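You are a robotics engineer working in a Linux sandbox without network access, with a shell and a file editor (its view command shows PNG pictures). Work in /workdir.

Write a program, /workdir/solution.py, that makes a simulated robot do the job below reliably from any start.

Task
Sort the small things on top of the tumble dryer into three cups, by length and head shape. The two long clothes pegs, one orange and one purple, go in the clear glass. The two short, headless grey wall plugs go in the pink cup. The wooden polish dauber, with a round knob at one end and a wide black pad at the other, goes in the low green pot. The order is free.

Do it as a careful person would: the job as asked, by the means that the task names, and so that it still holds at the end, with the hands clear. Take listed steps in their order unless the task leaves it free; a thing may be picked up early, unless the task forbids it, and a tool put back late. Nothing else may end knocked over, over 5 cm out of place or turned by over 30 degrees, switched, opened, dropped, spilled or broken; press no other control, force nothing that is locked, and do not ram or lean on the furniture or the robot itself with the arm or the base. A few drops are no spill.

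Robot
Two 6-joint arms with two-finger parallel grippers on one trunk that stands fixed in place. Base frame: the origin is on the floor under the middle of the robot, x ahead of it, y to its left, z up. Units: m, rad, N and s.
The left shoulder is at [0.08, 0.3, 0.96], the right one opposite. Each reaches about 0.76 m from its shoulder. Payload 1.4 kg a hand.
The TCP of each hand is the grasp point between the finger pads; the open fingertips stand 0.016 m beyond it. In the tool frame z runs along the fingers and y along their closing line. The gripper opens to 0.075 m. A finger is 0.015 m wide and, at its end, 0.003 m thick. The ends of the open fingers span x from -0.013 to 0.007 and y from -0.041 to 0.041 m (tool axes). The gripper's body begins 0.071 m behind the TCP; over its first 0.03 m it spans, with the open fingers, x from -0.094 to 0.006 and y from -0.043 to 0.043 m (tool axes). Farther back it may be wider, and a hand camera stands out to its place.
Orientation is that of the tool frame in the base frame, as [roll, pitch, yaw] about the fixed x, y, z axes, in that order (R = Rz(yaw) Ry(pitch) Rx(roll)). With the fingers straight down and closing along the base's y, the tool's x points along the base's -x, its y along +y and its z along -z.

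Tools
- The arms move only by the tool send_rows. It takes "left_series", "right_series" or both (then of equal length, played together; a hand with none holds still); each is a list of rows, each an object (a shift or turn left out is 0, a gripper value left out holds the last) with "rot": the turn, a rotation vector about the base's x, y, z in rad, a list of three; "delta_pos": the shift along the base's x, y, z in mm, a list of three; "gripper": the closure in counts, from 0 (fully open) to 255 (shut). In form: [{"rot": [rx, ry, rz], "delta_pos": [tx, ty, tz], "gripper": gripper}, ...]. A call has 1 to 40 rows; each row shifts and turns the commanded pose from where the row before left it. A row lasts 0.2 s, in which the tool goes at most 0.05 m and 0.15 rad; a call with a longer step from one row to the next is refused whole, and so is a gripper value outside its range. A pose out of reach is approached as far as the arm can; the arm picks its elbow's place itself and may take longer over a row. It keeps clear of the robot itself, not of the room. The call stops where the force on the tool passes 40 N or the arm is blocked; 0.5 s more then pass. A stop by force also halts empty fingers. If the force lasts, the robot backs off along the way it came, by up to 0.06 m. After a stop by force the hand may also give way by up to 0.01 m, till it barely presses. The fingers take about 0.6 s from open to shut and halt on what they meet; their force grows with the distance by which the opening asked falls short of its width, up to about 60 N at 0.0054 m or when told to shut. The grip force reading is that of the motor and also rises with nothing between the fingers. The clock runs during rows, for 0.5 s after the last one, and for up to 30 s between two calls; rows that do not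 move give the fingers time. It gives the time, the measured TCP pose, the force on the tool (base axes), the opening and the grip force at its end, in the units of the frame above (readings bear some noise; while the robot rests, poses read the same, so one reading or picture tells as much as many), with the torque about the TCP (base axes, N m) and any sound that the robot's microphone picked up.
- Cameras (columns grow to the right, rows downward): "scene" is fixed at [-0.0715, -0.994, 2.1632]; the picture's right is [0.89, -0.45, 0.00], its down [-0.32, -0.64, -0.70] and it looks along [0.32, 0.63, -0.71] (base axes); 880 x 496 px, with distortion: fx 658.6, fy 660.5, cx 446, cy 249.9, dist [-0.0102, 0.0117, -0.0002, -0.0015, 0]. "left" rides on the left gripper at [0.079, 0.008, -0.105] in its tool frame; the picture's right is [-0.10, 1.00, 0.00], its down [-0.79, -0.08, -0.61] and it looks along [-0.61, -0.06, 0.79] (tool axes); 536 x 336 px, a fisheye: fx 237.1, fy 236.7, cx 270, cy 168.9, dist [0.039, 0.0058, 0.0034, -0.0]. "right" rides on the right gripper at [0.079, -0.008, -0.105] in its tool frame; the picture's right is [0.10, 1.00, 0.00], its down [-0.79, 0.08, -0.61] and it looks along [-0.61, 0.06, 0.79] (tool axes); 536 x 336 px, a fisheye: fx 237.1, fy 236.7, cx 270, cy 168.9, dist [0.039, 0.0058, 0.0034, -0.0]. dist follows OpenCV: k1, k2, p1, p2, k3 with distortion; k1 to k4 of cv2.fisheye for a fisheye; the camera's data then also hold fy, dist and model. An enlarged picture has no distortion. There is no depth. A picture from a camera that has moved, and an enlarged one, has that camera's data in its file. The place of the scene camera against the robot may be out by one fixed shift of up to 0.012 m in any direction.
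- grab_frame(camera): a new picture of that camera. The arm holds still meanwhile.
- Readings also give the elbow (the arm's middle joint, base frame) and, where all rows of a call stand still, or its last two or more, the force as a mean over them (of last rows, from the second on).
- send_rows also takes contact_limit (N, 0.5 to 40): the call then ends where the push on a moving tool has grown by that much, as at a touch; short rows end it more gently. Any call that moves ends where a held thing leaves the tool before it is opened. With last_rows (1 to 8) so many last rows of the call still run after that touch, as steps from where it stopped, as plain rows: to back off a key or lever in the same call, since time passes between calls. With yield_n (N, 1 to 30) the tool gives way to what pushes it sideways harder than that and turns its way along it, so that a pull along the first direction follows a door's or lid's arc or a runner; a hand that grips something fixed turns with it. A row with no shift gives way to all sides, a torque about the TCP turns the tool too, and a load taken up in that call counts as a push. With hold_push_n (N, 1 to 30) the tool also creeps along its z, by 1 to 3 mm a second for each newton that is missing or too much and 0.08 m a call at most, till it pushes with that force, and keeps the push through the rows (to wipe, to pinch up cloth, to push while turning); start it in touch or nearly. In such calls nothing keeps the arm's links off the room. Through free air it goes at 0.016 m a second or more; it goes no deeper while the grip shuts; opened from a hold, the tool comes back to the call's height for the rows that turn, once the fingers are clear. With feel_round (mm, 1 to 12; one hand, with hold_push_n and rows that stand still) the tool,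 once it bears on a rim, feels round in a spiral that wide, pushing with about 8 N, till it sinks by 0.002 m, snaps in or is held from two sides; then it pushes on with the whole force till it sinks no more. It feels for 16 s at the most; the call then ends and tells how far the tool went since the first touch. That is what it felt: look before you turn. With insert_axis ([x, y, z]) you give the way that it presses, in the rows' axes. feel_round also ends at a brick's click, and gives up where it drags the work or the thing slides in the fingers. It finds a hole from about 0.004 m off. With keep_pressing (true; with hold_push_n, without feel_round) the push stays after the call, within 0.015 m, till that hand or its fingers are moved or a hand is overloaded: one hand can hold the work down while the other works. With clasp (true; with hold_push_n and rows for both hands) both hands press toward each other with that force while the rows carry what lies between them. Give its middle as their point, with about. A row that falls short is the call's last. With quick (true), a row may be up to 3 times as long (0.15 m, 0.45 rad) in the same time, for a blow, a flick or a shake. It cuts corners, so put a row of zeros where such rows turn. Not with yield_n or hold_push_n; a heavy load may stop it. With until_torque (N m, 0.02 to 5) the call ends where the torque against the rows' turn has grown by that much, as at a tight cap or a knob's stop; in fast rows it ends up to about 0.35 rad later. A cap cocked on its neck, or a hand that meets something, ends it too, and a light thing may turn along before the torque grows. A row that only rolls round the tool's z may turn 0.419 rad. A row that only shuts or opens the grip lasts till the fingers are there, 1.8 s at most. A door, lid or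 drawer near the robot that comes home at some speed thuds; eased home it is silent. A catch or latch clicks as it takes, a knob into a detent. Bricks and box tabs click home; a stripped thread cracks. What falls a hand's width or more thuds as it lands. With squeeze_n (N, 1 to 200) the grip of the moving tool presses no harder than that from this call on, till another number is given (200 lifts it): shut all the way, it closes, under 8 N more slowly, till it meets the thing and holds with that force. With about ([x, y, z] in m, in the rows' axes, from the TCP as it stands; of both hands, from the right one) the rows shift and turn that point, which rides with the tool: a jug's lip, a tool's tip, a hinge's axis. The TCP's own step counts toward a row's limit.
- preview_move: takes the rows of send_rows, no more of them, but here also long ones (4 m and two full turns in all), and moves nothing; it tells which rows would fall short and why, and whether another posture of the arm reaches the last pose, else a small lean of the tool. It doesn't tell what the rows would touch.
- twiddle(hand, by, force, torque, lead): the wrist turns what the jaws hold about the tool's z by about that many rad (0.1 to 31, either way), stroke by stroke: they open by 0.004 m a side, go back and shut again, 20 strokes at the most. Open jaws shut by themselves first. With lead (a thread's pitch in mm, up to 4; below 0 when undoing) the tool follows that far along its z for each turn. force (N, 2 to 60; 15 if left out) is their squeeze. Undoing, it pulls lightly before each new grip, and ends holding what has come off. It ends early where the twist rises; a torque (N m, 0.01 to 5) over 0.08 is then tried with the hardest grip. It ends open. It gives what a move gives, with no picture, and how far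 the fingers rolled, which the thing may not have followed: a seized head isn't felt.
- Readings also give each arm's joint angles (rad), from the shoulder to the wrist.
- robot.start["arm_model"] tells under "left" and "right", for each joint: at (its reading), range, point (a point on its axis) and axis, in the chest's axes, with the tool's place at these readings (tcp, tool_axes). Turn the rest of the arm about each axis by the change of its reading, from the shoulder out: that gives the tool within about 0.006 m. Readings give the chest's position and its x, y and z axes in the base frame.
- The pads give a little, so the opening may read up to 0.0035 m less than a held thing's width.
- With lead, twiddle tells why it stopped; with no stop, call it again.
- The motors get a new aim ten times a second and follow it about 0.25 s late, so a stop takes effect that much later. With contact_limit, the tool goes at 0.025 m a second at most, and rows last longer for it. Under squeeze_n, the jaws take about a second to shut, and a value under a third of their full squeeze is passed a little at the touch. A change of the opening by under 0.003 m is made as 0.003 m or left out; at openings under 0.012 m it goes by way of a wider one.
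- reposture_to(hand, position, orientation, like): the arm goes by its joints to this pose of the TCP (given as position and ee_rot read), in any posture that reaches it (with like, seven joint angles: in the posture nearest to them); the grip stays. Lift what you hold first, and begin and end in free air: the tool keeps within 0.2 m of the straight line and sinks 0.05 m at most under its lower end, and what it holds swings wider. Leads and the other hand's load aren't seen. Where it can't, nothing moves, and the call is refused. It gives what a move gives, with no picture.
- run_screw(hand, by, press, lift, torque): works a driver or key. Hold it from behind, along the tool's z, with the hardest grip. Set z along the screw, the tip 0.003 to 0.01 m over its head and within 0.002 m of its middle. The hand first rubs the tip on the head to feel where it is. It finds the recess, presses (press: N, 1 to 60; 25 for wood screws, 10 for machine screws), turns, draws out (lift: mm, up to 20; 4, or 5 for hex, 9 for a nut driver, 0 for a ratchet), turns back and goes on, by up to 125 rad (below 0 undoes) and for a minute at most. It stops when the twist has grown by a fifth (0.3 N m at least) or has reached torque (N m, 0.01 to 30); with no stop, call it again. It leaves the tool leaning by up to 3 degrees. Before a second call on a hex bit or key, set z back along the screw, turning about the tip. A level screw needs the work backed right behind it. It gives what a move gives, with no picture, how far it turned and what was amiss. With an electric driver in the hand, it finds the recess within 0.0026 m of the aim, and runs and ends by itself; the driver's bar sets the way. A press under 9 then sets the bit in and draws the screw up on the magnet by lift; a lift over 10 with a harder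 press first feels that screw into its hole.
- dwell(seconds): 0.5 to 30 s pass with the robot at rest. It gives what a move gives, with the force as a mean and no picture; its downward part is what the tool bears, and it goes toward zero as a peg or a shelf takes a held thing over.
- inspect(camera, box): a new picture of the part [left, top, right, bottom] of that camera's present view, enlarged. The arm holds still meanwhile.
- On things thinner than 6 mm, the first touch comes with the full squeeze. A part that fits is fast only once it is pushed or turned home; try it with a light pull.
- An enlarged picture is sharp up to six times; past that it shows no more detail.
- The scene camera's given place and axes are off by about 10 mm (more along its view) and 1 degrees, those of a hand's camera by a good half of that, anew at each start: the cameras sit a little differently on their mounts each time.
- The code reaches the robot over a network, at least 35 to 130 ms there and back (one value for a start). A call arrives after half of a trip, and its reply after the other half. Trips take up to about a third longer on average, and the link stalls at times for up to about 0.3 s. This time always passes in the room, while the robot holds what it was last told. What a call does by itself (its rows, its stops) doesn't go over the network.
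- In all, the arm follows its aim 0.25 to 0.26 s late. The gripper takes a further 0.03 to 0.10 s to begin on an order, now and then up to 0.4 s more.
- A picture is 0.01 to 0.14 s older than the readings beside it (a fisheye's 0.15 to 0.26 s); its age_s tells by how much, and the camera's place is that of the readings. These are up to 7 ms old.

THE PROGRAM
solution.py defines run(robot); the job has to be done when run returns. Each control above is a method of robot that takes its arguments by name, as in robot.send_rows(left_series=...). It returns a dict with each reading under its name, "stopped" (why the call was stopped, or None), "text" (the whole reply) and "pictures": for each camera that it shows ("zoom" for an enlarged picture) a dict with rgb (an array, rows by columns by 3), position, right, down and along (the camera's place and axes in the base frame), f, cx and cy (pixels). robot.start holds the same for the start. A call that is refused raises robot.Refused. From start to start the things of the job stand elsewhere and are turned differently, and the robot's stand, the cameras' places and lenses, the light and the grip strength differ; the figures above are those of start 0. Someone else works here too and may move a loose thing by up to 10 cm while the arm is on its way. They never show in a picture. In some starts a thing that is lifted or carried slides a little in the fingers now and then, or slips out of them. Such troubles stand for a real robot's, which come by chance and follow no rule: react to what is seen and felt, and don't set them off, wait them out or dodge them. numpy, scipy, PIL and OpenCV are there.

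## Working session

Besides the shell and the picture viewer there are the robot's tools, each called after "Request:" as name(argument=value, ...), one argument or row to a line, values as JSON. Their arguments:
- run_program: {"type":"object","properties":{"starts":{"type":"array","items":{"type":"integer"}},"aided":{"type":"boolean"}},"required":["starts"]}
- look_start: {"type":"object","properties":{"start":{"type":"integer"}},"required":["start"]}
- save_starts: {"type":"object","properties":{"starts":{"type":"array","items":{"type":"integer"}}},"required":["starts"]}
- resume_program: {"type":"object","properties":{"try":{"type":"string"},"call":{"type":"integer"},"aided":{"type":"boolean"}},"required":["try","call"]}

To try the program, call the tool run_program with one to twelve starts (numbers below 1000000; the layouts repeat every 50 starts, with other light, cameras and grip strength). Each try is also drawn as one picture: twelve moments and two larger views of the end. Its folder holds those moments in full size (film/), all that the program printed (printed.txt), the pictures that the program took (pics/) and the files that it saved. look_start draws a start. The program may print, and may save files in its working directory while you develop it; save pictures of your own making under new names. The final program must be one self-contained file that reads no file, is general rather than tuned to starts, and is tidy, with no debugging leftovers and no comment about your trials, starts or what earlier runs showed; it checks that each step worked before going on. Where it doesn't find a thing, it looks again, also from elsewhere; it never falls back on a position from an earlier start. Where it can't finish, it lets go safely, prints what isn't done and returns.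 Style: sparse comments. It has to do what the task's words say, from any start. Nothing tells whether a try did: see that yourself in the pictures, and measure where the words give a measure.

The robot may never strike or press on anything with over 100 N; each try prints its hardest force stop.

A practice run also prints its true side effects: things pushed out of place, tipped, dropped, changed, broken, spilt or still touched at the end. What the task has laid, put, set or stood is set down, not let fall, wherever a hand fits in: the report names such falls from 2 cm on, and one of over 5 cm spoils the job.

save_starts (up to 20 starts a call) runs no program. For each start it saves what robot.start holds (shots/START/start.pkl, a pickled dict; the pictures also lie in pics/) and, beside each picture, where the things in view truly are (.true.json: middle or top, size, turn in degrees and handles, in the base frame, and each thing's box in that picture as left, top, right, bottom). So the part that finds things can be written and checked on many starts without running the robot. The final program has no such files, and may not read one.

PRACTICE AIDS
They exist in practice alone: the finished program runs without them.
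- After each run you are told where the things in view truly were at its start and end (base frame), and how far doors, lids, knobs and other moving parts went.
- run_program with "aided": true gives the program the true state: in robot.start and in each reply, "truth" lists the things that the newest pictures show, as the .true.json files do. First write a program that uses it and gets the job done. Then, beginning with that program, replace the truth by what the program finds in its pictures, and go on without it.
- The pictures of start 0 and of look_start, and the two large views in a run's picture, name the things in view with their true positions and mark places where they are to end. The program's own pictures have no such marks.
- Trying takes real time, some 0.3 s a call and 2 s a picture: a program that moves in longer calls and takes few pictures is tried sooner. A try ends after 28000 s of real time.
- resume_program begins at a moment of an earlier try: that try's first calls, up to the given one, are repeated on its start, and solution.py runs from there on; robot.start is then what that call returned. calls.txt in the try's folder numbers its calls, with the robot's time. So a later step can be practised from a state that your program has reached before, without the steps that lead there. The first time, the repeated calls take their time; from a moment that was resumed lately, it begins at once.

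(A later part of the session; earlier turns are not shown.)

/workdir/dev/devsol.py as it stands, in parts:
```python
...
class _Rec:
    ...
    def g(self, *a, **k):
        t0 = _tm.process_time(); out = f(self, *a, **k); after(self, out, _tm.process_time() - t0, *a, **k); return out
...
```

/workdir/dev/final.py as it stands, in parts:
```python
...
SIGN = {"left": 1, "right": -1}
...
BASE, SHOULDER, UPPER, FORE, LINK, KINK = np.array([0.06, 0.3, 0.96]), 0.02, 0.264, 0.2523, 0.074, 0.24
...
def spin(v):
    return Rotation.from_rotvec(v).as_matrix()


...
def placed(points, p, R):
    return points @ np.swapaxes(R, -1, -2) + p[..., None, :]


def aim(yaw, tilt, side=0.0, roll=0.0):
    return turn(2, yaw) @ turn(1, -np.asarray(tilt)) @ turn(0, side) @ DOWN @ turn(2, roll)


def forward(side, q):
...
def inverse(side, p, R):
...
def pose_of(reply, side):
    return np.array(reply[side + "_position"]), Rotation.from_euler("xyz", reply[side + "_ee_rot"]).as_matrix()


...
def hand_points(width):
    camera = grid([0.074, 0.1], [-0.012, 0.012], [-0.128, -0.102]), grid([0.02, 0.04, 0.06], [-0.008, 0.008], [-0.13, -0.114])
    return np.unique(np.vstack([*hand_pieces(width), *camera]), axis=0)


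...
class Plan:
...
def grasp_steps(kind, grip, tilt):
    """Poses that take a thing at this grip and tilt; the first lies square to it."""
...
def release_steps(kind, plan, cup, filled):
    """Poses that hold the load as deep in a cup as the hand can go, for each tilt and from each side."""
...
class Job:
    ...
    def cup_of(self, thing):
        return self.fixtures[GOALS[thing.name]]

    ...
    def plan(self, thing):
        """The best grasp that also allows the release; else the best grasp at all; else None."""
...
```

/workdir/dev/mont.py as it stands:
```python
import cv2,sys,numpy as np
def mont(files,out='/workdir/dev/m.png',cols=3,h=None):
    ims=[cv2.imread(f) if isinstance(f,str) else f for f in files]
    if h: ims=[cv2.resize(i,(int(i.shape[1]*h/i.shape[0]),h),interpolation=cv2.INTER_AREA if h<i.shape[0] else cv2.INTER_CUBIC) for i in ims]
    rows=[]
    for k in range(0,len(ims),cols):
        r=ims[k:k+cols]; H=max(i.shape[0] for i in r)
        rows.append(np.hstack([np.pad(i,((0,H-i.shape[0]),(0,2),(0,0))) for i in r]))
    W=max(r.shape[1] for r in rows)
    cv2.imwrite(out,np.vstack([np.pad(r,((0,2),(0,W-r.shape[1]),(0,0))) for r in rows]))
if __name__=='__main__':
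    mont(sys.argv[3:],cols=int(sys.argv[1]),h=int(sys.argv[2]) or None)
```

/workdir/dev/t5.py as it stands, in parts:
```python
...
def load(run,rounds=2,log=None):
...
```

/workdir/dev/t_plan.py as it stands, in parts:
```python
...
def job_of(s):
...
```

```bash
cd /workdir/dev; cat > rp.py <<'E'
import pickle,sys,numpy as np
from final import *
np.set_printoptions(precision=1,suppress=True,linewidth=220)
st,calls=pickle.load(open(f'/workdir/runs/{sys.argv[1]}/calls.pkl','rb'))
t0,t1=float(sys.argv[2]),float(sys.argv[3])
for i,(n,k,o) in enumerate(calls):
    if n=='send_rows' and t0<=o['clock']<=t1:
        side='left' if 'left_series' in k else 'right'; rows=k[side+'_series']
        d=sum(np.array(r.get('delta_pos',[0,0,0])) for r in rows); w=sum(np.array(r.get('rot',[0,0,0])) for r in rows)
        p,R=pose_of(o,side)
        print(i+1,'%.1f'%o['clock'],side[0],len(rows),'d',d,'w',np.degrees(w),'p',p*1000,'q',np.degrees(inverse(side,p,R)),o[side+'_force'],o[side+'_width'],o['stopped'], o['text'][:int(sys.argv[4])] if len(sys.argv)>4 else '')
E
python rp.py 007_start0 75 95; python rp.py 007_start0 85 87.5 1500
```

```text
36 76.0 r 1 d [0 0 0] w [0. 0. 0.] p [443.6   5.3 923.8] q [38.1 38.7 65.9 52.6  1.3 -0.3] [2.5, 2.9, 2.2] 0.0238 None 
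37 77.9 r 7 d [ 0.6 -1.8 44.8] w [ 0.4 -1.3  0.2] p [442.7   3.6 962.9] q [38.  38.5 57.3 61.1  1.2 -0.4] [-3.0, -2.1, -2.7] 0.0238 None 
38 79.8 r 6 d [-1.4 -1.3 91.7] w [ 2.6 -3.5 -0. ] p [ 442.6    2.  1055.7] q [38.  43.9 26.5 81.8  1.  -0.5] [5.9, 3.5, 3.2] 0.0238 None 
39 81.7 r 6 d [ 92.2 -60.8 -16.5] w [  3.6  -5.2 -12.9] p [ 532.6  -56.9 1044.5] q [27.  47.2 26.  72.3  0.5  0.7] [6.7, 3.0, 2.9] 0.0238 None 
41 83.8 r 7 d [  1.   -3.2 -56.8] w [-2.8  6.   0.2] p [534.7 -62.  975.5] q [26.3 51.  33.2 69.3  0.8  0.5] [8.2, 5.0, 2.9] 0.0238 None 
43 85.0 r 2 d [-1.3  1.1  2.9] w [-0.1  0.2  0.1] p [534.  -62.1 986.6] q [26.4 51.3 30.2 71.4  0.8  0.5] [-9.0, -4.0, -4.3] 0.0238 None 
44 85.9 r 2 d [ 0.8  1.6 -8. ] w [-0.2  0.2  0. ] p [534.2 -61.1 968.4] q [26.5 51.7 33.5 69.2  0.8  0.5] [7.1, 4.2, 2.3] 0.0238 None 
45 87.1 r 3 d [-1.4 -0.5 20.3] w [ 0.8 -1.5  0.1] p [534.5 -60.8 997.7] q [26.4 49.7 31.  70.5  0.9  0.5] [-0.4, 0.2, -0.7] 0.0238 None 
46 89.1 r 7 d [  0.4  -0.2 -54.2] w [-1.2  1.8 -0.2] p [532.4 -61.2 937.3] q [26.5 47.1 49.2 57.8  0.9  0.5] [9.1, 4.3, 2.0] 0.0238 None 
47 90.0 r 2 d [ 2.7  0.4 -1.4] w [ 0.3 -0.8 -0.1] p [535.7 -60.  937.4] q [26.5 46.8 49.8 56.4  0.6  0.6] [5.8, 3.0, 1.1] 0.0238 None 
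48 91.0 r 2 d [-0.9 -0.3 -1.6] w [0.2 0.2 0.4] p [535.1 -60.5 935.3] q [26.4 46.6 50.8 55.8  0.9  0.5] [6.1, 3.3, 1.5] 0.0238 None 
49 92.0 r 1 d [0 0 0] w [0. 0. 0.] p [535.  -60.3 938.7] q [26.5 46.5 50.1 56.4  0.9  0.4] [-2.4, 0.3, -1.4] 0.0497 None 
50 93.5 r 5 d [-1.  -1.1 36.1] w [-0.7  1.  -0.3] p [534.9 -60.6 982.3] q [26.5 51.5 30.9 70.6  0.8  0.4] [-9.1, -5.1, -4.6] 0.0497 None 
43 85.0 r 2 d [-1.3  1.1  2.9] w [-0.1  0.2  0.1] p [534.  -62.1 986.6] q [26.4 51.3 30.2 71.4  0.8  0.5] [-9.0, -4.0, -4.3] 0.0238 None clock: 85.0
left_position: [0.2794, 0.5028, 1.0482]
left_ee_rot: [-3.138, 0.39, -2.391]
left_force: [1.5, 1.4, 0.4]
left_ft_torque: [0.05, -0.02, -0.01]
left_width: 0.0
left_grasp_force: 46.0
left_joint angles: [-0.747, -0.059, 0.0, 1.614, 1.197, 1.569, 0.002]
left_elbow: [0.063, 0.3029, 1.2242]
right_position: [0.534, -0.0621, 0.9866]
right_ee_rot: [3.123, 0.473, -2.691]
right_force: [-9.0, -4.0, -4.3]
right_ft_torque: [0.02, -0.06, -0.01]
right_width: 0.0238
right_grasp_force: 17.3
right_joint angles: [0.461, 0.899, 0.0, 0.52, 1.248, 1.557, 0.009]
right_elbow: [0.263, -0.199, 1.1241]
right joints allow a turn about the tool's z of: [2.094, -2.094]
chest position: [-0.0001, -0.0001, 0.9598]
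chest axes: [[1.0, 0.0, 0.0], [0.0, 1.0, 0.0], [0.0, 0.0, 1.0]]
44 85.9 r 2 d [ 0.8  1.6 -8. ] w [-0.2  0.2  0. ] p [534.2 -61.1 968.4] q [26.5 51.7 33.5 69.2  0.8  0.5] [7.1, 4.2, 2.3] 0.0238 None clock: 85.9
left_position: [0.2793, 0.5028, 1.0482]
left_ee_rot: [-3.138, 0.39, -2.391]
left_force: [0.5, 1.3, 1.1]
left_ft_torque: [0.05, -0.05, -0.04]
left_width: 0.0
left_grasp_force: 46.3
left_joint angles: [-0.749, -0.059, 0.0, 1.614, 1.197, 1.569, 0.002]
left_elbow: [0.063, 0.3029, 1.2242]
right_position: [0.5342, -0.0611, 0.9684]
right_ee_rot: [3.124, 0.447, -2.69]
right_force: [7.1, 4.2, 2.3]
right_ft_torque: [-0.06, 0.09, 0.02]
right_width: 0.0238
right_grasp_force: 17.3
right_joint angles: [0.461, 0.908, 0.0, 0.574, 1.213, 1.557, 0.009]
right_elbow: [0.2641, -0.198, 1.1219]
right joints allow a turn about the tool's z of: [2.094, -2.094]
chest position: [-0.0001, -0.0001, 0.9598]
chest axes: [[1.0, 0.0, 0.0], [0.0, 1.0, 0.0], [0.0, 0.0, 1.0]]
45 87.1 r 3 d [-1.4 -0.5 20.3] w [ 0.8 -1.5  0.1] p [534.5 -60.8 997.7] q [26.4 49.7 31.  70.5  0.9  0.5] [-0.4, 0.2, -0.7] 0.0238 None clock: 87.1
left_position: [0.2793, 0.5028, 1.0482]
left_ee_rot: [-3.138, 0.39, -2.391]
left_force: [1.2, 1.4, 0.5]
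left_ft_torque: [0.04, 0.01, -0.01]
left_width: 0.0
left_grasp_force: 45.9
left_joint angles: [-0.749, -0.059, 0.0, 1.614, 1.197, 1.569, 0.002]
left_elbow: [0.063, 0.3029, 1.2242]
right_position: [0.5345, -0.0608, 0.9977]
right_ee_rot: [3.121, 0.503, -2.69]
right_force: [-0.4, 0.2, -0.7]
right_ft_torque: [0.0, -0.02, -0.02]
right_width: 0.0238
right_grasp_force: 17.0
right_joint angles: [0.461, 0.876, 0.0, 0.524, 1.237, 1.555, 0.009]
right_elbow: [0.2598, -0.2008, 1.129]
right joints allow a turn about the tool's z of: [2.094, -2.094]
chest position: [-0.0001, -0.0001, 0.9598]
chest axes: [[1.0, 0.0, 0.0], [0.0, 1.0, 0.0], [0.0, 0.0, 1.0]]
```

```bash
cd /workdir/dev; cat > fr.py <<'E'
import pickle,sys,numpy as np
from final import *
np.set_printoptions(precision=2,suppress=True,linewidth=220)
def series(run,side):
    st,calls=pickle.load(open(f'/workdir/runs/{run}/calls.pkl','rb'))
    p,R=pose_of(st,side); out=[]; qm=inverse(side,p,R); q0=qm
    for i,(n,k,o) in enumerate(calls):
        if n=='send_rows' and side+'_series' in k:
            path=[inverse(side,p,R)]
            for r in k[side+'_series']:
                p=p+np.array(r.get('delta_pos',[0,0,0]))/1000; R=spin(r.get('rot',[0,0,0]))@R; path.append(inverse(side,p,R))
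            q1=inverse(side,*pose_of(o,side))
            out.append(dict(i=i+1,t=o['clock'],path=np.array(path),q0=qm,q1=q1,stop=o['stopped'],F=o[side+'_force'])); qm=q1
    return out
if __name__=='__main__':
  for c in series(sys.argv[1],sys.argv[2]):
    print('%3d %3.0f'%(c['i'],c['t']),'dcmd',np.degrees(c['path'][-1]-c['path'][0]).round(1),'dq',np.degrees(c['q1']-c['q0']).round(1),'lag',np.degrees(c['path'][-1]-c['q1']),'q',np.degrees(c['q1'][1:4]).round())
E
python fr.py 007_start0 right | sed -n 8,62p
```

```text
 25  55 dcmd [ 13.5 -10.7  13.4 -21.1  44.5   2.3] dq [ 13.5  -9.6  12.7 -20.5  43.8   1.6] lag [ 0.07 -0.86  0.75 -0.77  0.28  0.08] q [25. 76. 49.]
 27  66 dcmd [ -4.   16.4 -28.5  20.1 -12.4 104.9] dq [ -3.8  15.1 -28.   19.4 -11.8 104.7] lag [-0.17  0.4   0.2  -0.01 -0.35  0.28] q [40. 48. 68.]
 28  67 dcmd [0. 0. 0. 0. 0. 0.] dq [-0.  0. -0. -0.  0. -0.] lag [-0.16  0.38  0.21 -0.   -0.35  0.28] q [40. 48. 68.]
 30  68 dcmd [-0.7 -2.9 12.1 -9.6  0.1 -0.4] dq [-0.7 -1.2 11.2 -8.4 -0.1 -0.2] lag [-0.15 -1.38  1.1  -1.2  -0.19 -0.  ] q [39. 59. 60.]
 32  70 dcmd [ 0.1 -0.5  2.  -2.7  0.2  0.2] dq [ 0.  -1.1  2.6 -3.2  0.   0. ] lag [-0.05 -0.82  0.59 -0.71  0.02  0.17] q [38. 62. 57.]
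 33  70 dcmd [ 0.1  1.7 -1.4  1.3  0.2  0.1] dq [ 0.1  0.3 -0.9  1.   0.1  0.1] lag [-0.01  0.54  0.07 -0.48  0.13  0.26] q [38. 61. 58.]
 34  71 dcmd [ 0.   0.3  1.3 -1.4  0.   0. ] dq [ 0.  -0.   1.2 -1.6 -0.   0. ] lag [-0.02  0.83  0.16 -0.28  0.15  0.24] q [38. 62. 56.]
 35  73 dcmd [-0.   0.1  4.  -3.6  0.  -0.1] dq [-0.   0.4  3.7 -3.4  0.  -0. ] lag [ 0.01  0.53  0.4  -0.55  0.17  0.23] q [38. 66. 53.]
 36  76 dcmd [0. 0. 0. 0. 0. 0.] dq [ 0.1  0.3  0.2 -0.4  0.2  0.2] lag [-0.07  0.19  0.21 -0.13  0.02  0.05] q [39. 66. 53.]
 37  78 dcmd [-0.1 -1.  -8.3  8.  -0.3 -0.4] dq [-0.1 -0.2 -8.6  8.5 -0.  -0.1] lag [-0.05 -0.61  0.44 -0.55 -0.28 -0.26] q [39. 57. 61.]
 38  80 dcmd [  0.    5.3 -30.4  20.7  -0.1  -0. ] dq [ -0.    5.4 -30.8  20.7  -0.2  -0.1] lag [ 0.02 -0.67  0.83 -0.57 -0.16 -0.13] q [44. 27. 82.]
 39  82 dcmd [-11.3   3.1   1.3 -10.7  -0.4   1.5] dq [-11.    3.3  -0.5  -9.5  -0.5   1.3] lag [-0.32 -0.95  2.65 -1.77 -0.07  0.1 ] q [47. 26. 72.]
 41  84 dcmd [-0.5  3.1  5.9 -2.4  0.5 -0.5] dq [-0.7  3.8  7.3 -3.   0.3 -0.3] lag [-0.13 -1.62  1.29 -1.17  0.15 -0.08] q [51. 33. 69.]
 43  85 dcmd [ 0.2  0.9 -2.4  1.8 -0.   0.1] dq [ 0.   0.3 -3.   2.1  0.   0. ] lag [ 0.02 -1.    1.87 -1.45  0.1   0.01] q [51. 30. 71.]
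 44  86 dcmd [ 0.1 -0.3  2.4 -1.9 -0.1  0.1] dq [ 0.1  0.4  3.2 -2.1 -0.1  0. ] lag [ 0.06 -1.69  1.03 -1.18  0.06  0.05] q [52. 33. 69.]
 45  87 dcmd [ 0.  -0.9 -2.6  1.9  0.  -0. ] dq [-0.  -2.  -2.5  1.2  0.2 -0. ] lag [ 0.11 -0.66  0.87 -0.55 -0.07  0.06] q [50. 31. 70.]
 46  89 dcmd [  0.1  -2.6  16.8 -12.1  -0.3   0.1] dq [  0.1  -2.7  18.2 -12.6  -0.    0. ] lag [ 0.09 -0.57 -0.57  0.03 -0.34  0.1 ] q [47. 49. 58.]
 47  90 dcmd [-0.  -0.5  1.4 -1.8 -0.2  0. ] dq [ 0.  -0.2  0.7 -1.4 -0.3  0.1] lag [ 0.01 -0.82  0.21 -0.39 -0.19 -0.02] q [47. 50. 56.]
 48  91 dcmd [-0.1 -0.2  0.8 -0.4  0.4 -0.3] dq [-0.1 -0.3  1.  -0.6  0.3 -0.1] lag [ 0.02 -0.79  0.02 -0.18 -0.05 -0.21] q [47. 51. 56.]
 49  92 dcmd [0. 0. 0. 0. 0. 0.] dq [ 0.  -0.  -0.7  0.6  0.  -0.1] lag [-0.   -0.77  0.72 -0.8  -0.09 -0.12] q [47. 50. 56.]
 50  94 dcmd [  0.    5.8 -19.3  14.7  -0.3   0.2] dq [  0.    5.  -19.2  14.2  -0.1   0. ] lag [-0.    0.07  0.67 -0.35 -0.28  0.1 ] q [51. 31. 71.]
 51  98 dcmd [-14.7 -46.4  73.3  -8.8  25.8 112.5] dq [-14.6 -45.7  73.4  -8.3  25.  112. ] lag [-0.1  -0.6   0.62 -0.87  0.55  0.67] q [  6. 104.  62.]
 52  99 dcmd [0. 0. 0. 0. 0. 0.] dq [-0.  -0.1  0.3 -0.2  0.3  0.1] lag [-0.07 -0.49  0.36 -0.65  0.26  0.53] q [  6. 105.  62.]
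 54 101 dcmd [ -0.1   8.3  13.8 -21.1   0.2   0.2] dq [ -0.1   7.   13.9 -21.3   0.2   0.6] lag [-0.14  0.81  0.31 -0.51  0.26  0.07] q [ 13. 118.  41.]
 56 103 dcmd [-0.1  2.1  1.7 -3.5  0.  -0.9] dq [-0.   2.4  1.7 -3.8  0.2 -0.6] lag [-0.19  0.46  0.33 -0.25  0.1  -0.18] q [ 15. 120.  37.]
 57 104 dcmd [-0.1 -1.4  0.   0.9 -0.3  0.6] dq [-0.  -0.2  0.3  0.2 -0.   0.3] lag [-0.2  -0.76  0.07  0.42 -0.22  0.09] q [ 15. 120.  37.]
 58 104 dcmd [-0.  -0.1 -0.9  0.2 -0.3 -0.2] dq [-0.  -0.2 -0.5  0.7 -0.3  0.1] lag [-0.17 -0.63 -0.34 -0.01 -0.19 -0.16] q [ 15. 120.  38.]
 59 106 dcmd [ 0.   3.4  2.6 -5.3  0.4 -0.3] dq [-0.1  1.8  1.5 -4.1  0.4 -0.1] lag [ 0.02  1.01  0.83 -1.16 -0.16 -0.38] q [ 16. 121.  34.]
 60 109 dcmd [0. 0. 0. 0. 0. 0.] dq [ 0.   0.1  0.3 -1.2  0.1 -0.1] lag [-0.    0.89  0.56  0.02 -0.28 -0.23] q [ 17. 122.  33.]
 61 111 dcmd [ 0.2 -4.7 -4.2  9.2 -0.6  0.3] dq [ 0.1 -3.3 -3.5  9.2 -0.4 -0.1] lag [ 0.11 -0.51 -0.14 -0.   -0.43  0.13] q [ 13. 118.  42.]
 62 113 dcmd [ -0.   -6.4 -15.4  21.8  -0.   -0. ] dq [  0.   -6.3 -15.3  21.7  -0.   -0.1] lag [ 0.11 -0.6  -0.27  0.07 -0.42  0.19] q [  7. 103.  63.]
 63 118 dcmd [  -6.1   25.5  -47.1   -8.5  -26.4 -110.3] dq [  -5.7   24.1  -46.8   -8.3  -26.7 -109.8] lag [-0.29  0.83 -0.56 -0.15 -0.1  -0.38] q [31. 56. 55.]
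 65 119 dcmd [-0.3 -1.4  5.3 -3.5  0.5 -0.3] dq [-0.3  0.1  3.3 -2.2  0.1 -0.2] lag [-0.3  -0.69  1.38 -1.42  0.29 -0.54] q [31. 59. 53.]
 67 120 dcmd [ 0.  -1.3  1.8 -1.3  0.3 -0.2] dq [-0.  -0.6  1.9 -1.4  0.1 -0.3] lag [-0.27 -1.38  1.34 -1.29  0.44 -0.39] q [31. 61. 52.]
 68 121 dcmd [ 0.  -0.7 -0.1  0.4  0.   0.4] dq [ 0.  -0.8  0.   0.1  0.1  0. ] lag [-0.26 -1.31  1.22 -0.91  0.36 -0.06] q [30. 61. 52.]
 69 124 dcmd [  0.    0.5  19.6 -19.1  -0.2   0.3] dq [ -0.   -1.6  20.3 -19.5   0.1   0.3] lag [-0.2   0.79  0.5  -0.5   0.12 -0.09] q [28. 82. 32.]
 70 126 dcmd [ 0.1  1.4  1.3 -1.8 -0.3 -0.5] dq [ 0.   1.5  1.1 -1.3 -0.  -0.1] lag [-0.14  0.73  0.75 -0.98 -0.16 -0.42] q [30. 83. 31.]
 71 126 dcmd [0. 0. 0. 0. 0. 0.] dq [-0.   0.1 -0.  -0.   0.  -0. ] lag [-0.1   0.61  0.76 -0.98 -0.19 -0.39] q [30. 83. 31.]
 72 129 dcmd [  0.1   0.1 -22.3  21.7  -0.3  -0.1] dq [  0.1  -0.  -21.8  20.9  -0.3  -0.1] lag [-0.08  0.71  0.19 -0.12 -0.12 -0.36] q [30. 61. 52.]
 73 133 dcmd [ 33.2  -6.3  19.7  22.6 -25.1 -88.3] dq [ 33.   -4.8  19.7  22.2 -24.9 -88.3] lag [ 0.2  -0.77  0.23  0.37 -0.3  -0.32] q [25. 81. 74.]
 74 134 dcmd [0. 0. 0. 0. 0. 0.] dq [-0.   0.  -0.   0.1  0.  -0.1] lag [ 0.22 -0.78  0.26  0.3  -0.31 -0.22] q [25. 81. 74.]
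 76 136 dcmd [  0.1   4.9  15.2 -20.7  -0.2   0.1] dq [  0.4   3.8  14.8 -19.9  -0.2   0.4] lag [-0.07  0.37  0.63 -0.55 -0.32 -0.47] q [29. 95. 54.]
 78 138 dcmd [-0.4  1.3  2.2 -3.3  0.  -0.5] dq [-0.2  1.1  2.8 -3.3 -0.  -0.5] lag [-0.32  0.6   0.12 -0.55 -0.28 -0.43] q [30. 98. 51.]
 79 139 dcmd [-0.2  0.2 -1.4 -0.   0.1  0.3] dq [-0.1  0.3 -1.   0.  -0.1  0.1] lag [-0.39  0.51 -0.32 -0.56 -0.14 -0.29] q [30. 97. 51.]
 80 140 dcmd [-0.1 -0.4  1.4 -0.   0.2 -0.1] dq [-0.   0.   1.1 -0.4  0.1 -0.1] lag [-0.44  0.1  -0.09 -0.21  0.   -0.23] q [30. 98. 50.]
 81 141 dcmd [-0.   1.8  1.  -3.   0.   0.2] dq [-0.1  1.2  0.3 -1.8 -0.   0.1] lag [-0.36  0.71  0.6  -1.36  0.09 -0.1 ] q [32. 99. 49.]
 82 144 dcmd [0. 0. 0. 0. 0. 0.] dq [-0.1  0.1  0.1 -0.1 -0.4  0.1] lag [-0.29  0.62  0.53 -1.24  0.44 -0.24] q [32. 99. 48.]
 83 146 dcmd [ 0.2 -3.9 -3.7  6.2  0.6 -0.4] dq [ 0.1 -2.6 -3.   5.3  0.6 -0.1] lag [-0.24 -0.74 -0.13 -0.31  0.44 -0.56] q [29. 96. 54.]
 84 148 dcmd [  0.   -4.5 -15.7  20.2  -0.   -0. ] dq [ -0.2  -4.4 -15.6  19.7  -0.   -0.3] lag [-0.05 -0.85 -0.28  0.16  0.44 -0.29] q [25. 80. 73.]
 85 153 dcmd [-32.9  11.2 -29.5 -13.4  25.2  89.1] dq [-32.8   9.7 -29.5 -12.7  25.4  88.6] lag [-0.17  0.64 -0.2  -0.58  0.24  0.18] q [34. 50. 61.]
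 87 154 dcmd [-0.1 -2.3  7.2 -4.6 -0.4  0. ] dq [-0.1 -0.6  6.3 -4.3 -0.2  0.1] lag [-0.17 -1.07  0.71 -0.88 -0.02  0.08] q [34. 57. 56.]
 89 156 dcmd [-0.  -0.5 -1.6  0.8  0.  -0.3] dq [-0.  -0.6 -0.8  0.2 -0.  -0.1] lag [-0.16 -1.   -0.08 -0.23  0.03 -0.14] q [33. 56. 57.]
 90 158 dcmd [  0.   -0.6  20.4 -18.4   0.1  -0.1] dq [  0.   -2.1  20.  -18.1   0.1   0. ] lag [-0.15  0.52  0.36 -0.54 -0.02 -0.23] q [31. 76. 38.]
 91 160 dcmd [ 0.   1.3  1.8 -2.3 -0.2 -0.1] dq [ 0.1  0.9  1.3 -2.3 -0.1 -0. ] lag [-0.24  0.91  0.81 -0.56 -0.07 -0.29] q [32. 77. 36.]
 92 161 dcmd [-0.1  0.1  0.5 -0.   0.1 -0. ] dq [-0.1  0.2  0.  -0.   0.  -0. ] lag [-0.21  0.84  1.26 -0.53 -0.02 -0.32] q [32. 77. 36.]
```

```bash
cd /workdir/dev; cat > fr2.py <<'E'
import pickle,sys,numpy as np
from final import *
from scipy.optimize import least_squares
np.set_printoptions(precision=2,suppress=True,linewidth=220)
def data(run,side):
    st,calls=pickle.load(open(f'/workdir/runs/{run}/calls.pkl','rb'))
    p,R=pose_of(st,side); P=[np.zeros(3)]; W=[np.eye(3)]; ends=[]; meas=[]; info=[]
    for i,(n,k,o) in enumerate(calls):
        if n=='send_rows' and side+'_series' in k:
            for r in k[side+'_series']:
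                P.append(P[-1]+np.array(r.get('delta_pos',[0,0,0]))/1000); W.append(spin(r.get('rot',[0,0,0]))@W[-1])
            ends.append(len(P)-1); meas.append(inverse(side,*pose_of(o,side))); info.append((i+1,o['clock'],pose_of(o,side)[0][2],np.linalg.norm(P[-2]-P[-3]) if len(k[side+'_series'])>1 else -1))
    return p,R,np.array(P),np.array(W),np.array(ends),np.array(meas),np.array(info)
def load(q):
    yaw,a,b,c,s,roll=np.moveaxis(q,-1,0); tilt=np.pi-a-b-c; hand=.2*np.sin(tilt); fore=hand+FORE*np.sin(a+b-KINK)
    return np.stack([0*yaw,fore+UPPER*np.sin(a),fore,hand,s*0.2,0*yaw],-1)
def sim(x,side,D):
    p,R,P,W,ends,meas,info=D
    cmd=inverse(side,p+x[:3]/1000+P,W@spin(np.radians(x[3:6]))@R)
    f=np.radians(x[6:12]); L=load(cmd); g=np.radians(x[12:18])*L; fl=f+np.radians(x[18:24])*np.abs(L)
    q=inverse(side,p,R); out=[]; j=0
    for k in range(len(cmd)):
        q=np.clip(q,cmd[k]+g[k]-fl[k],cmd[k]+g[k]+fl[k])
        if j<len(ends) and k==ends[j]: out.append(q); q=meas[j]; j+=1
    return np.array(out),cmd[ends]
if __name__=='__main__':
  for run in sys.argv[1:]:
    for side in SIGN:
        D=data(run,side); meas=D[5]; ok=(D[6][:,2]>0.875)&(meas[:,2]>0.5)
        def res(x): return np.r_[np.degrees(sim(x,side,D)[0]-meas)[ok].ravel(),x[12:24]*.05]
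        x=least_squares(res,np.r_[np.zeros(6),.2,.6,.4,.4,.3,.3,np.zeros(12)],loss='soft_l1',f_scale=.2,diff_step=None,x_scale=1).x
        s,cmd=sim(x,side,D); e=np.degrees(s-meas)[ok]; ep=(forward(side,s)[0]-forward(side,meas)[0])[ok]*1000
        print(run,side,'p0',D[0]*1000,'off',x[:6],'\n  f',x[6:12],'g',x[12:18],'fl',x[18:24],'\n  rms',e.std(0),'mm',ep.std(0),np.abs(ep).max(0))
E
python fr2.py 007_start0 007_start3
```

```text
007_start0 left p0 [397.5 301.4 885.6] off [ 0.17 -0.43  0.34  0.02  0.11 -0.07] 
  f [ 0.18 -0.16 -0.24  0.2   0.18  0.22] g [ 0.    0.38 -0.29  2.   -1.43 -0.  ] fl [0.   2.1  1.92 1.54 1.   0.  ] 
  rms [0.12 0.23 0.42 0.3  0.12 0.13] mm [0.91 0.83 1.28] [3.62 1.94 2.87]
007_start0 right p0 [ 398.5 -299.8  884.9] off [ 0.09  0.38  0.84 -0.03  0.02 -0.06] 
  f [0.22 0.36 0.07 0.35 0.22 0.32] g [ 0.    0.16  0.13  1.58 -0.08 -0.  ] fl [-0.    0.9   0.84 -0.88  1.71  0.  ] 
  rms [0.08 0.24 0.48 0.36 0.1  0.13] mm [0.92 0.69 2.09] [3.34 1.95 7.38]
007_start3 left p0 [399.9 301.5 886.4] off [-0.95 -0.22  1.45  0.07 -0.07 -0.1 ] 
  f [0.16 0.25 0.25 0.35 0.13 0.22] g [ 0.    0.68 -0.78  1.23 -1.68 -0.  ] fl [-0.    1.07  0.54  0.4   0.27  0.  ] 
  rms [0.13 0.44 0.77 0.5  0.15 0.13] mm [0.9  0.78 4.46] [ 2.48  2.81 20.72]
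007_start3 right p0 [ 398.7 -301.8  884.2] off [ 0.17 -0.41  0.69 -0.03  0.09 -0.  ] 
  f [0.16 0.33 0.27 0.19 0.2  0.26] g [ 0.    0.28  0.52 -1.75 -0.01  0.  ] fl [-0.    0.97  0.66  2.19  1.44  0.  ] 
  rms [0.12 0.19 0.43 0.33 0.18 0.16] mm [1.02 0.84 1.71] [3.24 3.08 5.72]
```

```bash
cd /workdir/dev; cat > t_rel.py <<'E'
from t_plan import *
j=job_of(1); t=j.items[1]; cup=j.cup_of(t); print(cup.pose,t.pose)
kind=t.kind
for grip in kind.grips:
  for gt in (-.75,-.6,-.45,-.15,0,.3):
    steps=grasp_steps(kind,grip,gt); plan=Plan(j.arms[1],None,(kind.body-steps[1][0])@steps[2][0],gt,grip)
    c,p,R,rise=release_steps(kind,plan,cup,0); n=len(c)//40
    print(grip[0],gt,' '.join('%.0f:z%.0f/f%.0f'%(np.degrees(np.arccos(-R[k,2,2])),p[k,2]*1000,1000*(placed(plan.load,p[k],R[k])[:,2].min()-.012)) for k in range(20*n,21*n,2)))
E
python t_rel.py
```

```text
[ 0.66 -0.02  0.  ] [ 0.53 -0.17  4.24]
0.022 -0.75 14:z114/f56 7:z114/f49 0:z107/f38 7:z99/f26 14:z89/f13 21:z79/f0 28:z80/f-0 34:z80/f-0 41:z84/f4
0.022 -0.6 3:z113/f53 3:z113/f47 10:z105/f35 17:z96/f23 24:z77/f1 31:z78/f-0 38:z79/f-0 45:z91/f12 52:z139/f61
0.022 -0.45 3:z113/f55 10:z112/f49 17:z111/f43 24:z95/f23 31:z75/f1 38:z78/f1 45:z91/f14 52:z112/f35 58:z87/f10
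0.022 -0.15 21:z111/f55 28:z108/f47 34:z106/f41 41:z99/f30 48:z102/f31 55:z85/f12 62:z89/f15 69:z92/f18 76:z96/f23
0.022 0 31:z109/f53 38:z105/f45 45:z103/f39 52:z112/f45 58:z87/f17 65:z91/f19 72:z95/f23 79:z98/f26
0.022 0.3 48:z108/f53 55:z112/f53 62:z98/f36 69:z94/f29 76:z96/f29
-0.014 -0.75 14:z110/f55 7:z108/f49 0:z101/f37 7:z92/f24 14:z81/f11 21:z73/f1 28:z74/f1 34:z76/f4 41:z87/f15
-0.014 -0.6 3:z109/f53 3:z101/f41 10:z98/f34 17:z88/f21 24:z73/f3 31:z75/f4 38:z78/f6 45:z91/f20 52:z108/f38
-0.014 -0.45 3:z109/f55 10:z105/f46 17:z98/f36 24:z78/f12 31:z75/f7 38:z78/f8 45:z91/f21 52:z123/f53 58:z87/f18
-0.014 -0.15 21:z110/f58 28:z99/f43 34:z96/f36 41:z92/f30 48:z102/f38 55:z86/f21 62:z89/f22 69:z92/f26 76:z96/f31
-0.014 0 31:z107/f56 38:z96/f41 45:z93/f34 52:z112/f51 58:z87/f24 65:z91/f26 72:z95/f31 79:z98/f34
-0.014 0.3 48:z104/f53 55:z101/f47 62:z91/f34 69:z92/f33 76:z96/f35
```

```bash
cd /workdir/runs/007_start0/pics; ls *.png | tr '\n' ' '; cd /workdir/dev; python - <<'E'
from mont import mont
import glob
f=sorted(glob.glob('/workdir/runs/007_start0/pics/*.png'))[3:]
mont(f[10:22],cols=3)
E
```

```text
000_left.png 000_right.png 000_scene.png 008_left.png 010_left.png 012_left.png 016_left.png 018_left.png 024_right.png 026_right.png 028_right.png 032_right.png 034_right.png 038_right.png 040_right.png 051_right.png 054_right.png 067_right.png 069_right.png 081_right.png 083_right.png 094_right.png 096_right.png 107_right.png 109_right.png 121_left.png 123_left.png 133_left.png 135_left.png 148_left.png 150_left.png 160_left.png 162_left.png 174_left.png 177_left.png 179_left.png 181_left.png 184_left.png 188_right.png 190_right.png 193_right.png 195_right.png 197_right.png 
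```

View /workdir/dev/m.png

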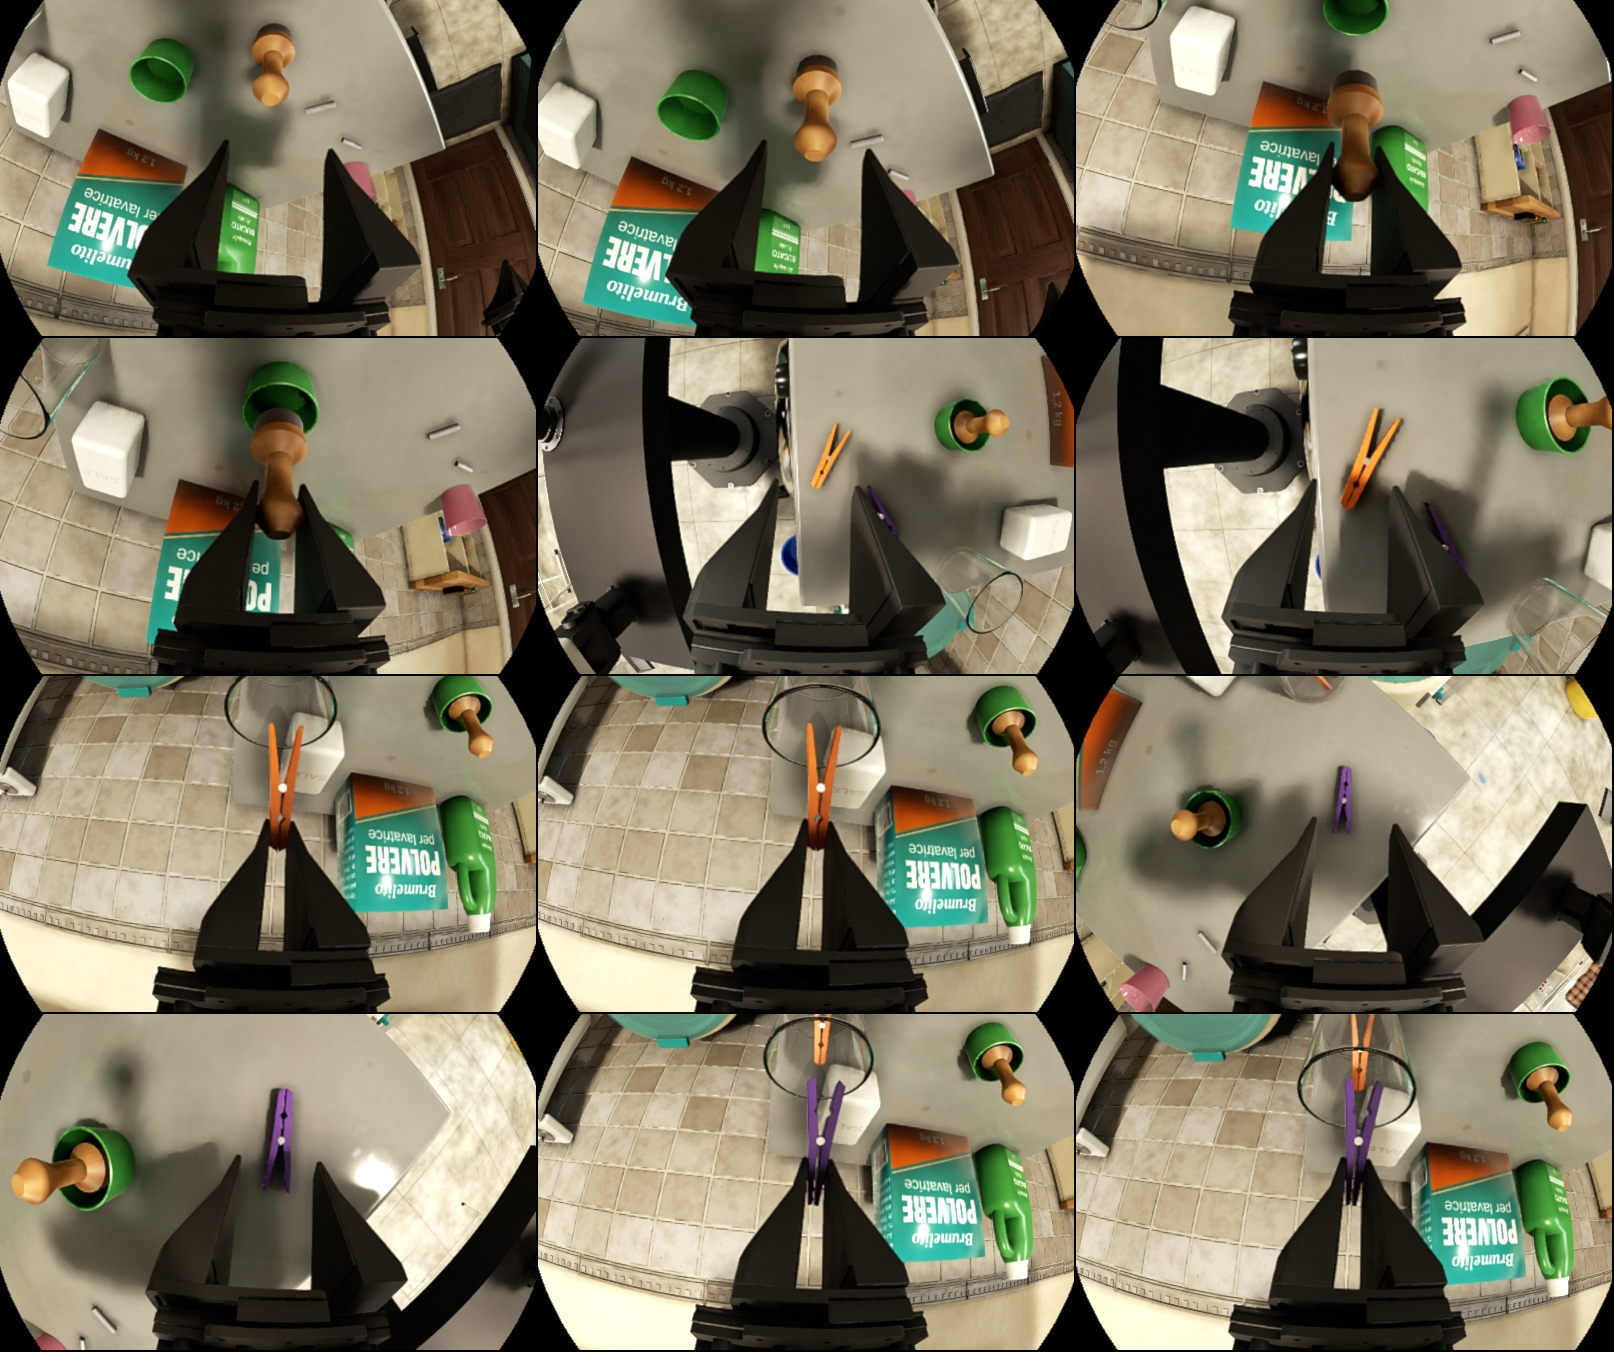

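```bash
cd /workdir/dev; cat > t_rel2.py <<'E'
from t_plan import *
j=job_of(1); t=j.items[1]; cup=j.cup_of(t); kind=t.kind; grip=kind.grips[0]; gt=-.45
steps=grasp_steps(kind,grip,gt); load=(kind.body-steps[1][0])@steps[2][0]
(below, above, floor), (_, _, outside, top), margin = cup.kind.hollow, cup.kind.solid, 0.005
for tilt in (45,52,58):
    pts=np.vstack([load,hand_points(grip[2])]); cloud=pts@aim(0,np.radians(tilt)).T
    print(tilt,'load x',cloud[:len(load),0].mean()*1000, cloud[:len(load)].min(0)*1000)
    for s in np.arange(-10,40,5)/1000:
        r=np.hypot(cloud[:,0]+s,cloud[:,1])
        g=np.interp(r,[below - margin, above - margin, above - margin + 1e-4, outside + margin, outside + margin + 1e-4],[floor, top, top + margin, top + margin, margin])
        k=(g-cloud[:,2]).argmax(); print('  ',s*1000,round((g-cloud[:,2])[k]*1000),k<len(load),pts[k]*1000,round(r[k]*1000))
E
python t_rel2.py
```

```text
45 load x 2.3267483329464405 [-14.72 -11.   -65.44]
   -10.0 91 False [  6.5 -22.  -14.5] 33
   -5.0 88 False [  6.5 -23.5 -19. ] 33
   0.0 81 False [  6.5 -27.5 -29.5] 37
   5.0 81 False [  6.5 -27.5 -29.5] 34
   10.0 88 False [ -7.  -15.5  16. ] 30
   15.0 104 True [-6.24 -6.29 16.37] 32
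   20.0 114 True [ 3.03 -7.07 20.84] 33
   25.0 133 True [21.55 -8.64 29.79] 32
   30.0 144 True [ 40.07 -10.21  38.74] 31
   35.0 162 True [ 49.33 -11.    43.21] 33
52 load x 5.921223327376983 [ -7.07 -11.   -65.48]
   -10.0 93 False [  6.5 -22.  -14.5] 34
   -5.0 90 False [  6.5 -23.5 -19. ] 34
   0.0 84 False [  6.5 -27.5 -29.5] 39
   5.0 84 False [  6.5 -27.5 -29.5] 35
   10.0 99 False [ -7.  -15.5  16. ] 31
   15.0 102 True [-6.24 -6.29 16.37] 32
   20.0 132 True [21.55 -8.64 29.79] 31
   25.0 152 True [ 40.07 -10.21  38.74] 33
   30.0 162 True [ 49.33 -11.    43.21] 35
   35.0 162 True [ 49.33 -11.    43.21] 40
58 load x 8.9339449317119 [ -0.43 -11.   -64.74]
   -10.0 95 False [  6.5 -22.  -14.5] 34
   -5.0 92 False [  6.5 -23.5 -19. ] 34
   0.0 87 False [  6.5 -27.5 -29.5] 40
   5.0 87 False [  6.5 -27.5 -29.5] 36
   10.0 100 False [ -7.  -15.5  16. ] 31
   15.0 115 True [12.29 -7.86 25.32] 31
   20.0 162 True [ 49.33 -11.    43.21] 32
   25.0 162 True [ 49.33 -11.    43.21] 37
   30.0 162 True [ 49.33 -11.    43.21] 42
   35.0 161 True [ 54.12 -11.    33.31] 36
```

```bash
cd /workdir/dev; cat > tr.py <<'E'
import pickle,sys,numpy as np
st,calls=pickle.load(open(f'/workdir/runs/{sys.argv[1]}/calls.pkl','rb'))
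for i,(n,k,o) in enumerate(calls):
    if int(sys.argv[2])<=i+1<=int(sys.argv[3]):
        print(i+1,n,o.get('clock'),[(t['name'][:9],t.get('centre',t.get('top'))) for t in o.get('truth') or [] if any(w in t['name'] for w in sys.argv[4:])])
E
python tr.py 007_start3 33 52 dauber 'green'; python - <<'E'
import pickle
st,calls=pickle.load(open(f'/workdir/runs/007_start3/calls.pkl','rb'))
print([t for t in calls[40][2]['truth'] if 'dauber' in t['name']])
E
python - <<'E'
import sys; sys.path.insert(0,'/workdir/dev')
from mont import mont
import glob
f=sorted(glob.glob('/workdir/runs/007_start3/pics/*.png'))[3:]
mont(f[12:14]+f[22:30]+[f[30],f[32]],cols=3)
E
```

```text
33 send_rows 69.1 [('polish da', [0.567, -0.138, 0.892]), ('green tra', [0.657, -0.076, 0.868])]
34 send_rows 70.9 [('polish da', [0.567, -0.138, 0.892]), ('green tra', [0.657, -0.076, 0.868])]
35 send_rows 71.8 [('polish da', [0.567, -0.138, 0.892]), ('green tra', [0.657, -0.076, 0.868])]
36 send_rows 74.4 [('polish da', [0.567, -0.139, 0.893]), ('green tra', [0.657, -0.076, 0.868])]
37 send_rows 76.3 [('polish da', [0.567, -0.138, 0.917]), ('green tra', [0.657, -0.076, 0.868])]
38 send_rows 78.1 [('polish da', [0.565, -0.138, 1.019]), ('green tra', [0.657, -0.076, 0.868])]
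39 send_rows 80.3 [('polish da', [0.657, -0.071, 1.015]), ('green tra', [0.657, -0.076, 0.868])]
40 grab_frame None [('polish da', [0.658, -0.071, 1.016]), ('green tra', [0.657, -0.076, 0.868])]
41 send_rows 82.4 [('polish da', [0.655, -0.073, 0.945]), ('green tra', [0.657, -0.076, 0.868])]
42 grab_frame None [('polish da', [0.654, -0.073, 0.943]), ('green tra', [0.657, -0.076, 0.868])]
43 send_rows 83.6 [('polish da', [0.645, -0.077, 0.938]), ('green tra', [0.657, -0.076, 0.868])]
44 send_rows 84.5 [('polish da', [0.649, -0.078, 0.94]), ('green tra', [0.657, -0.076, 0.868])]
45 send_rows 85.5 [('polish da', [0.645, -0.079, 0.941]), ('green tra', [0.657, -0.076, 0.868])]
46 send_rows 87.0 [('polish da', [0.648, -0.077, 0.907]), ('green tra', [0.656, -0.076, 0.868])]
47 send_rows 88.4 [('polish da', [0.648, -0.077, 0.897]), ('green tra', [0.655, -0.076, 0.868])]
48 send_rows 89.4 [('polish da', [0.649, -0.077, 0.897]), ('green tra', [0.656, -0.075, 0.868])]
49 send_rows 90.7 [('polish da', [0.651, -0.074, 0.896]), ('green tra', [0.657, -0.075, 0.868])]
50 send_rows 92.3 [('polish da', [0.651, -0.074, 0.896]), ('green tra', [0.657, -0.075, 0.868])]
51 send_rows 93.5 [('polish da', [0.651, -0.074, 0.896]), ('green tra', [0.657, -0.075, 0.868])]
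52 send_rows 97.6 [('polish da', [0.651, -0.074, 0.896]), ('green tra', [0.657, -0.075, 0.868])]
[{'name': 'polish dauber', 'centre': [0.655, -0.073, 0.945], 'size': [0.036, 0.036, 0.085], 'yaw': -150.0, 'tilt': 4, 'foot_top_z': [0.901, 0.989]}]
```

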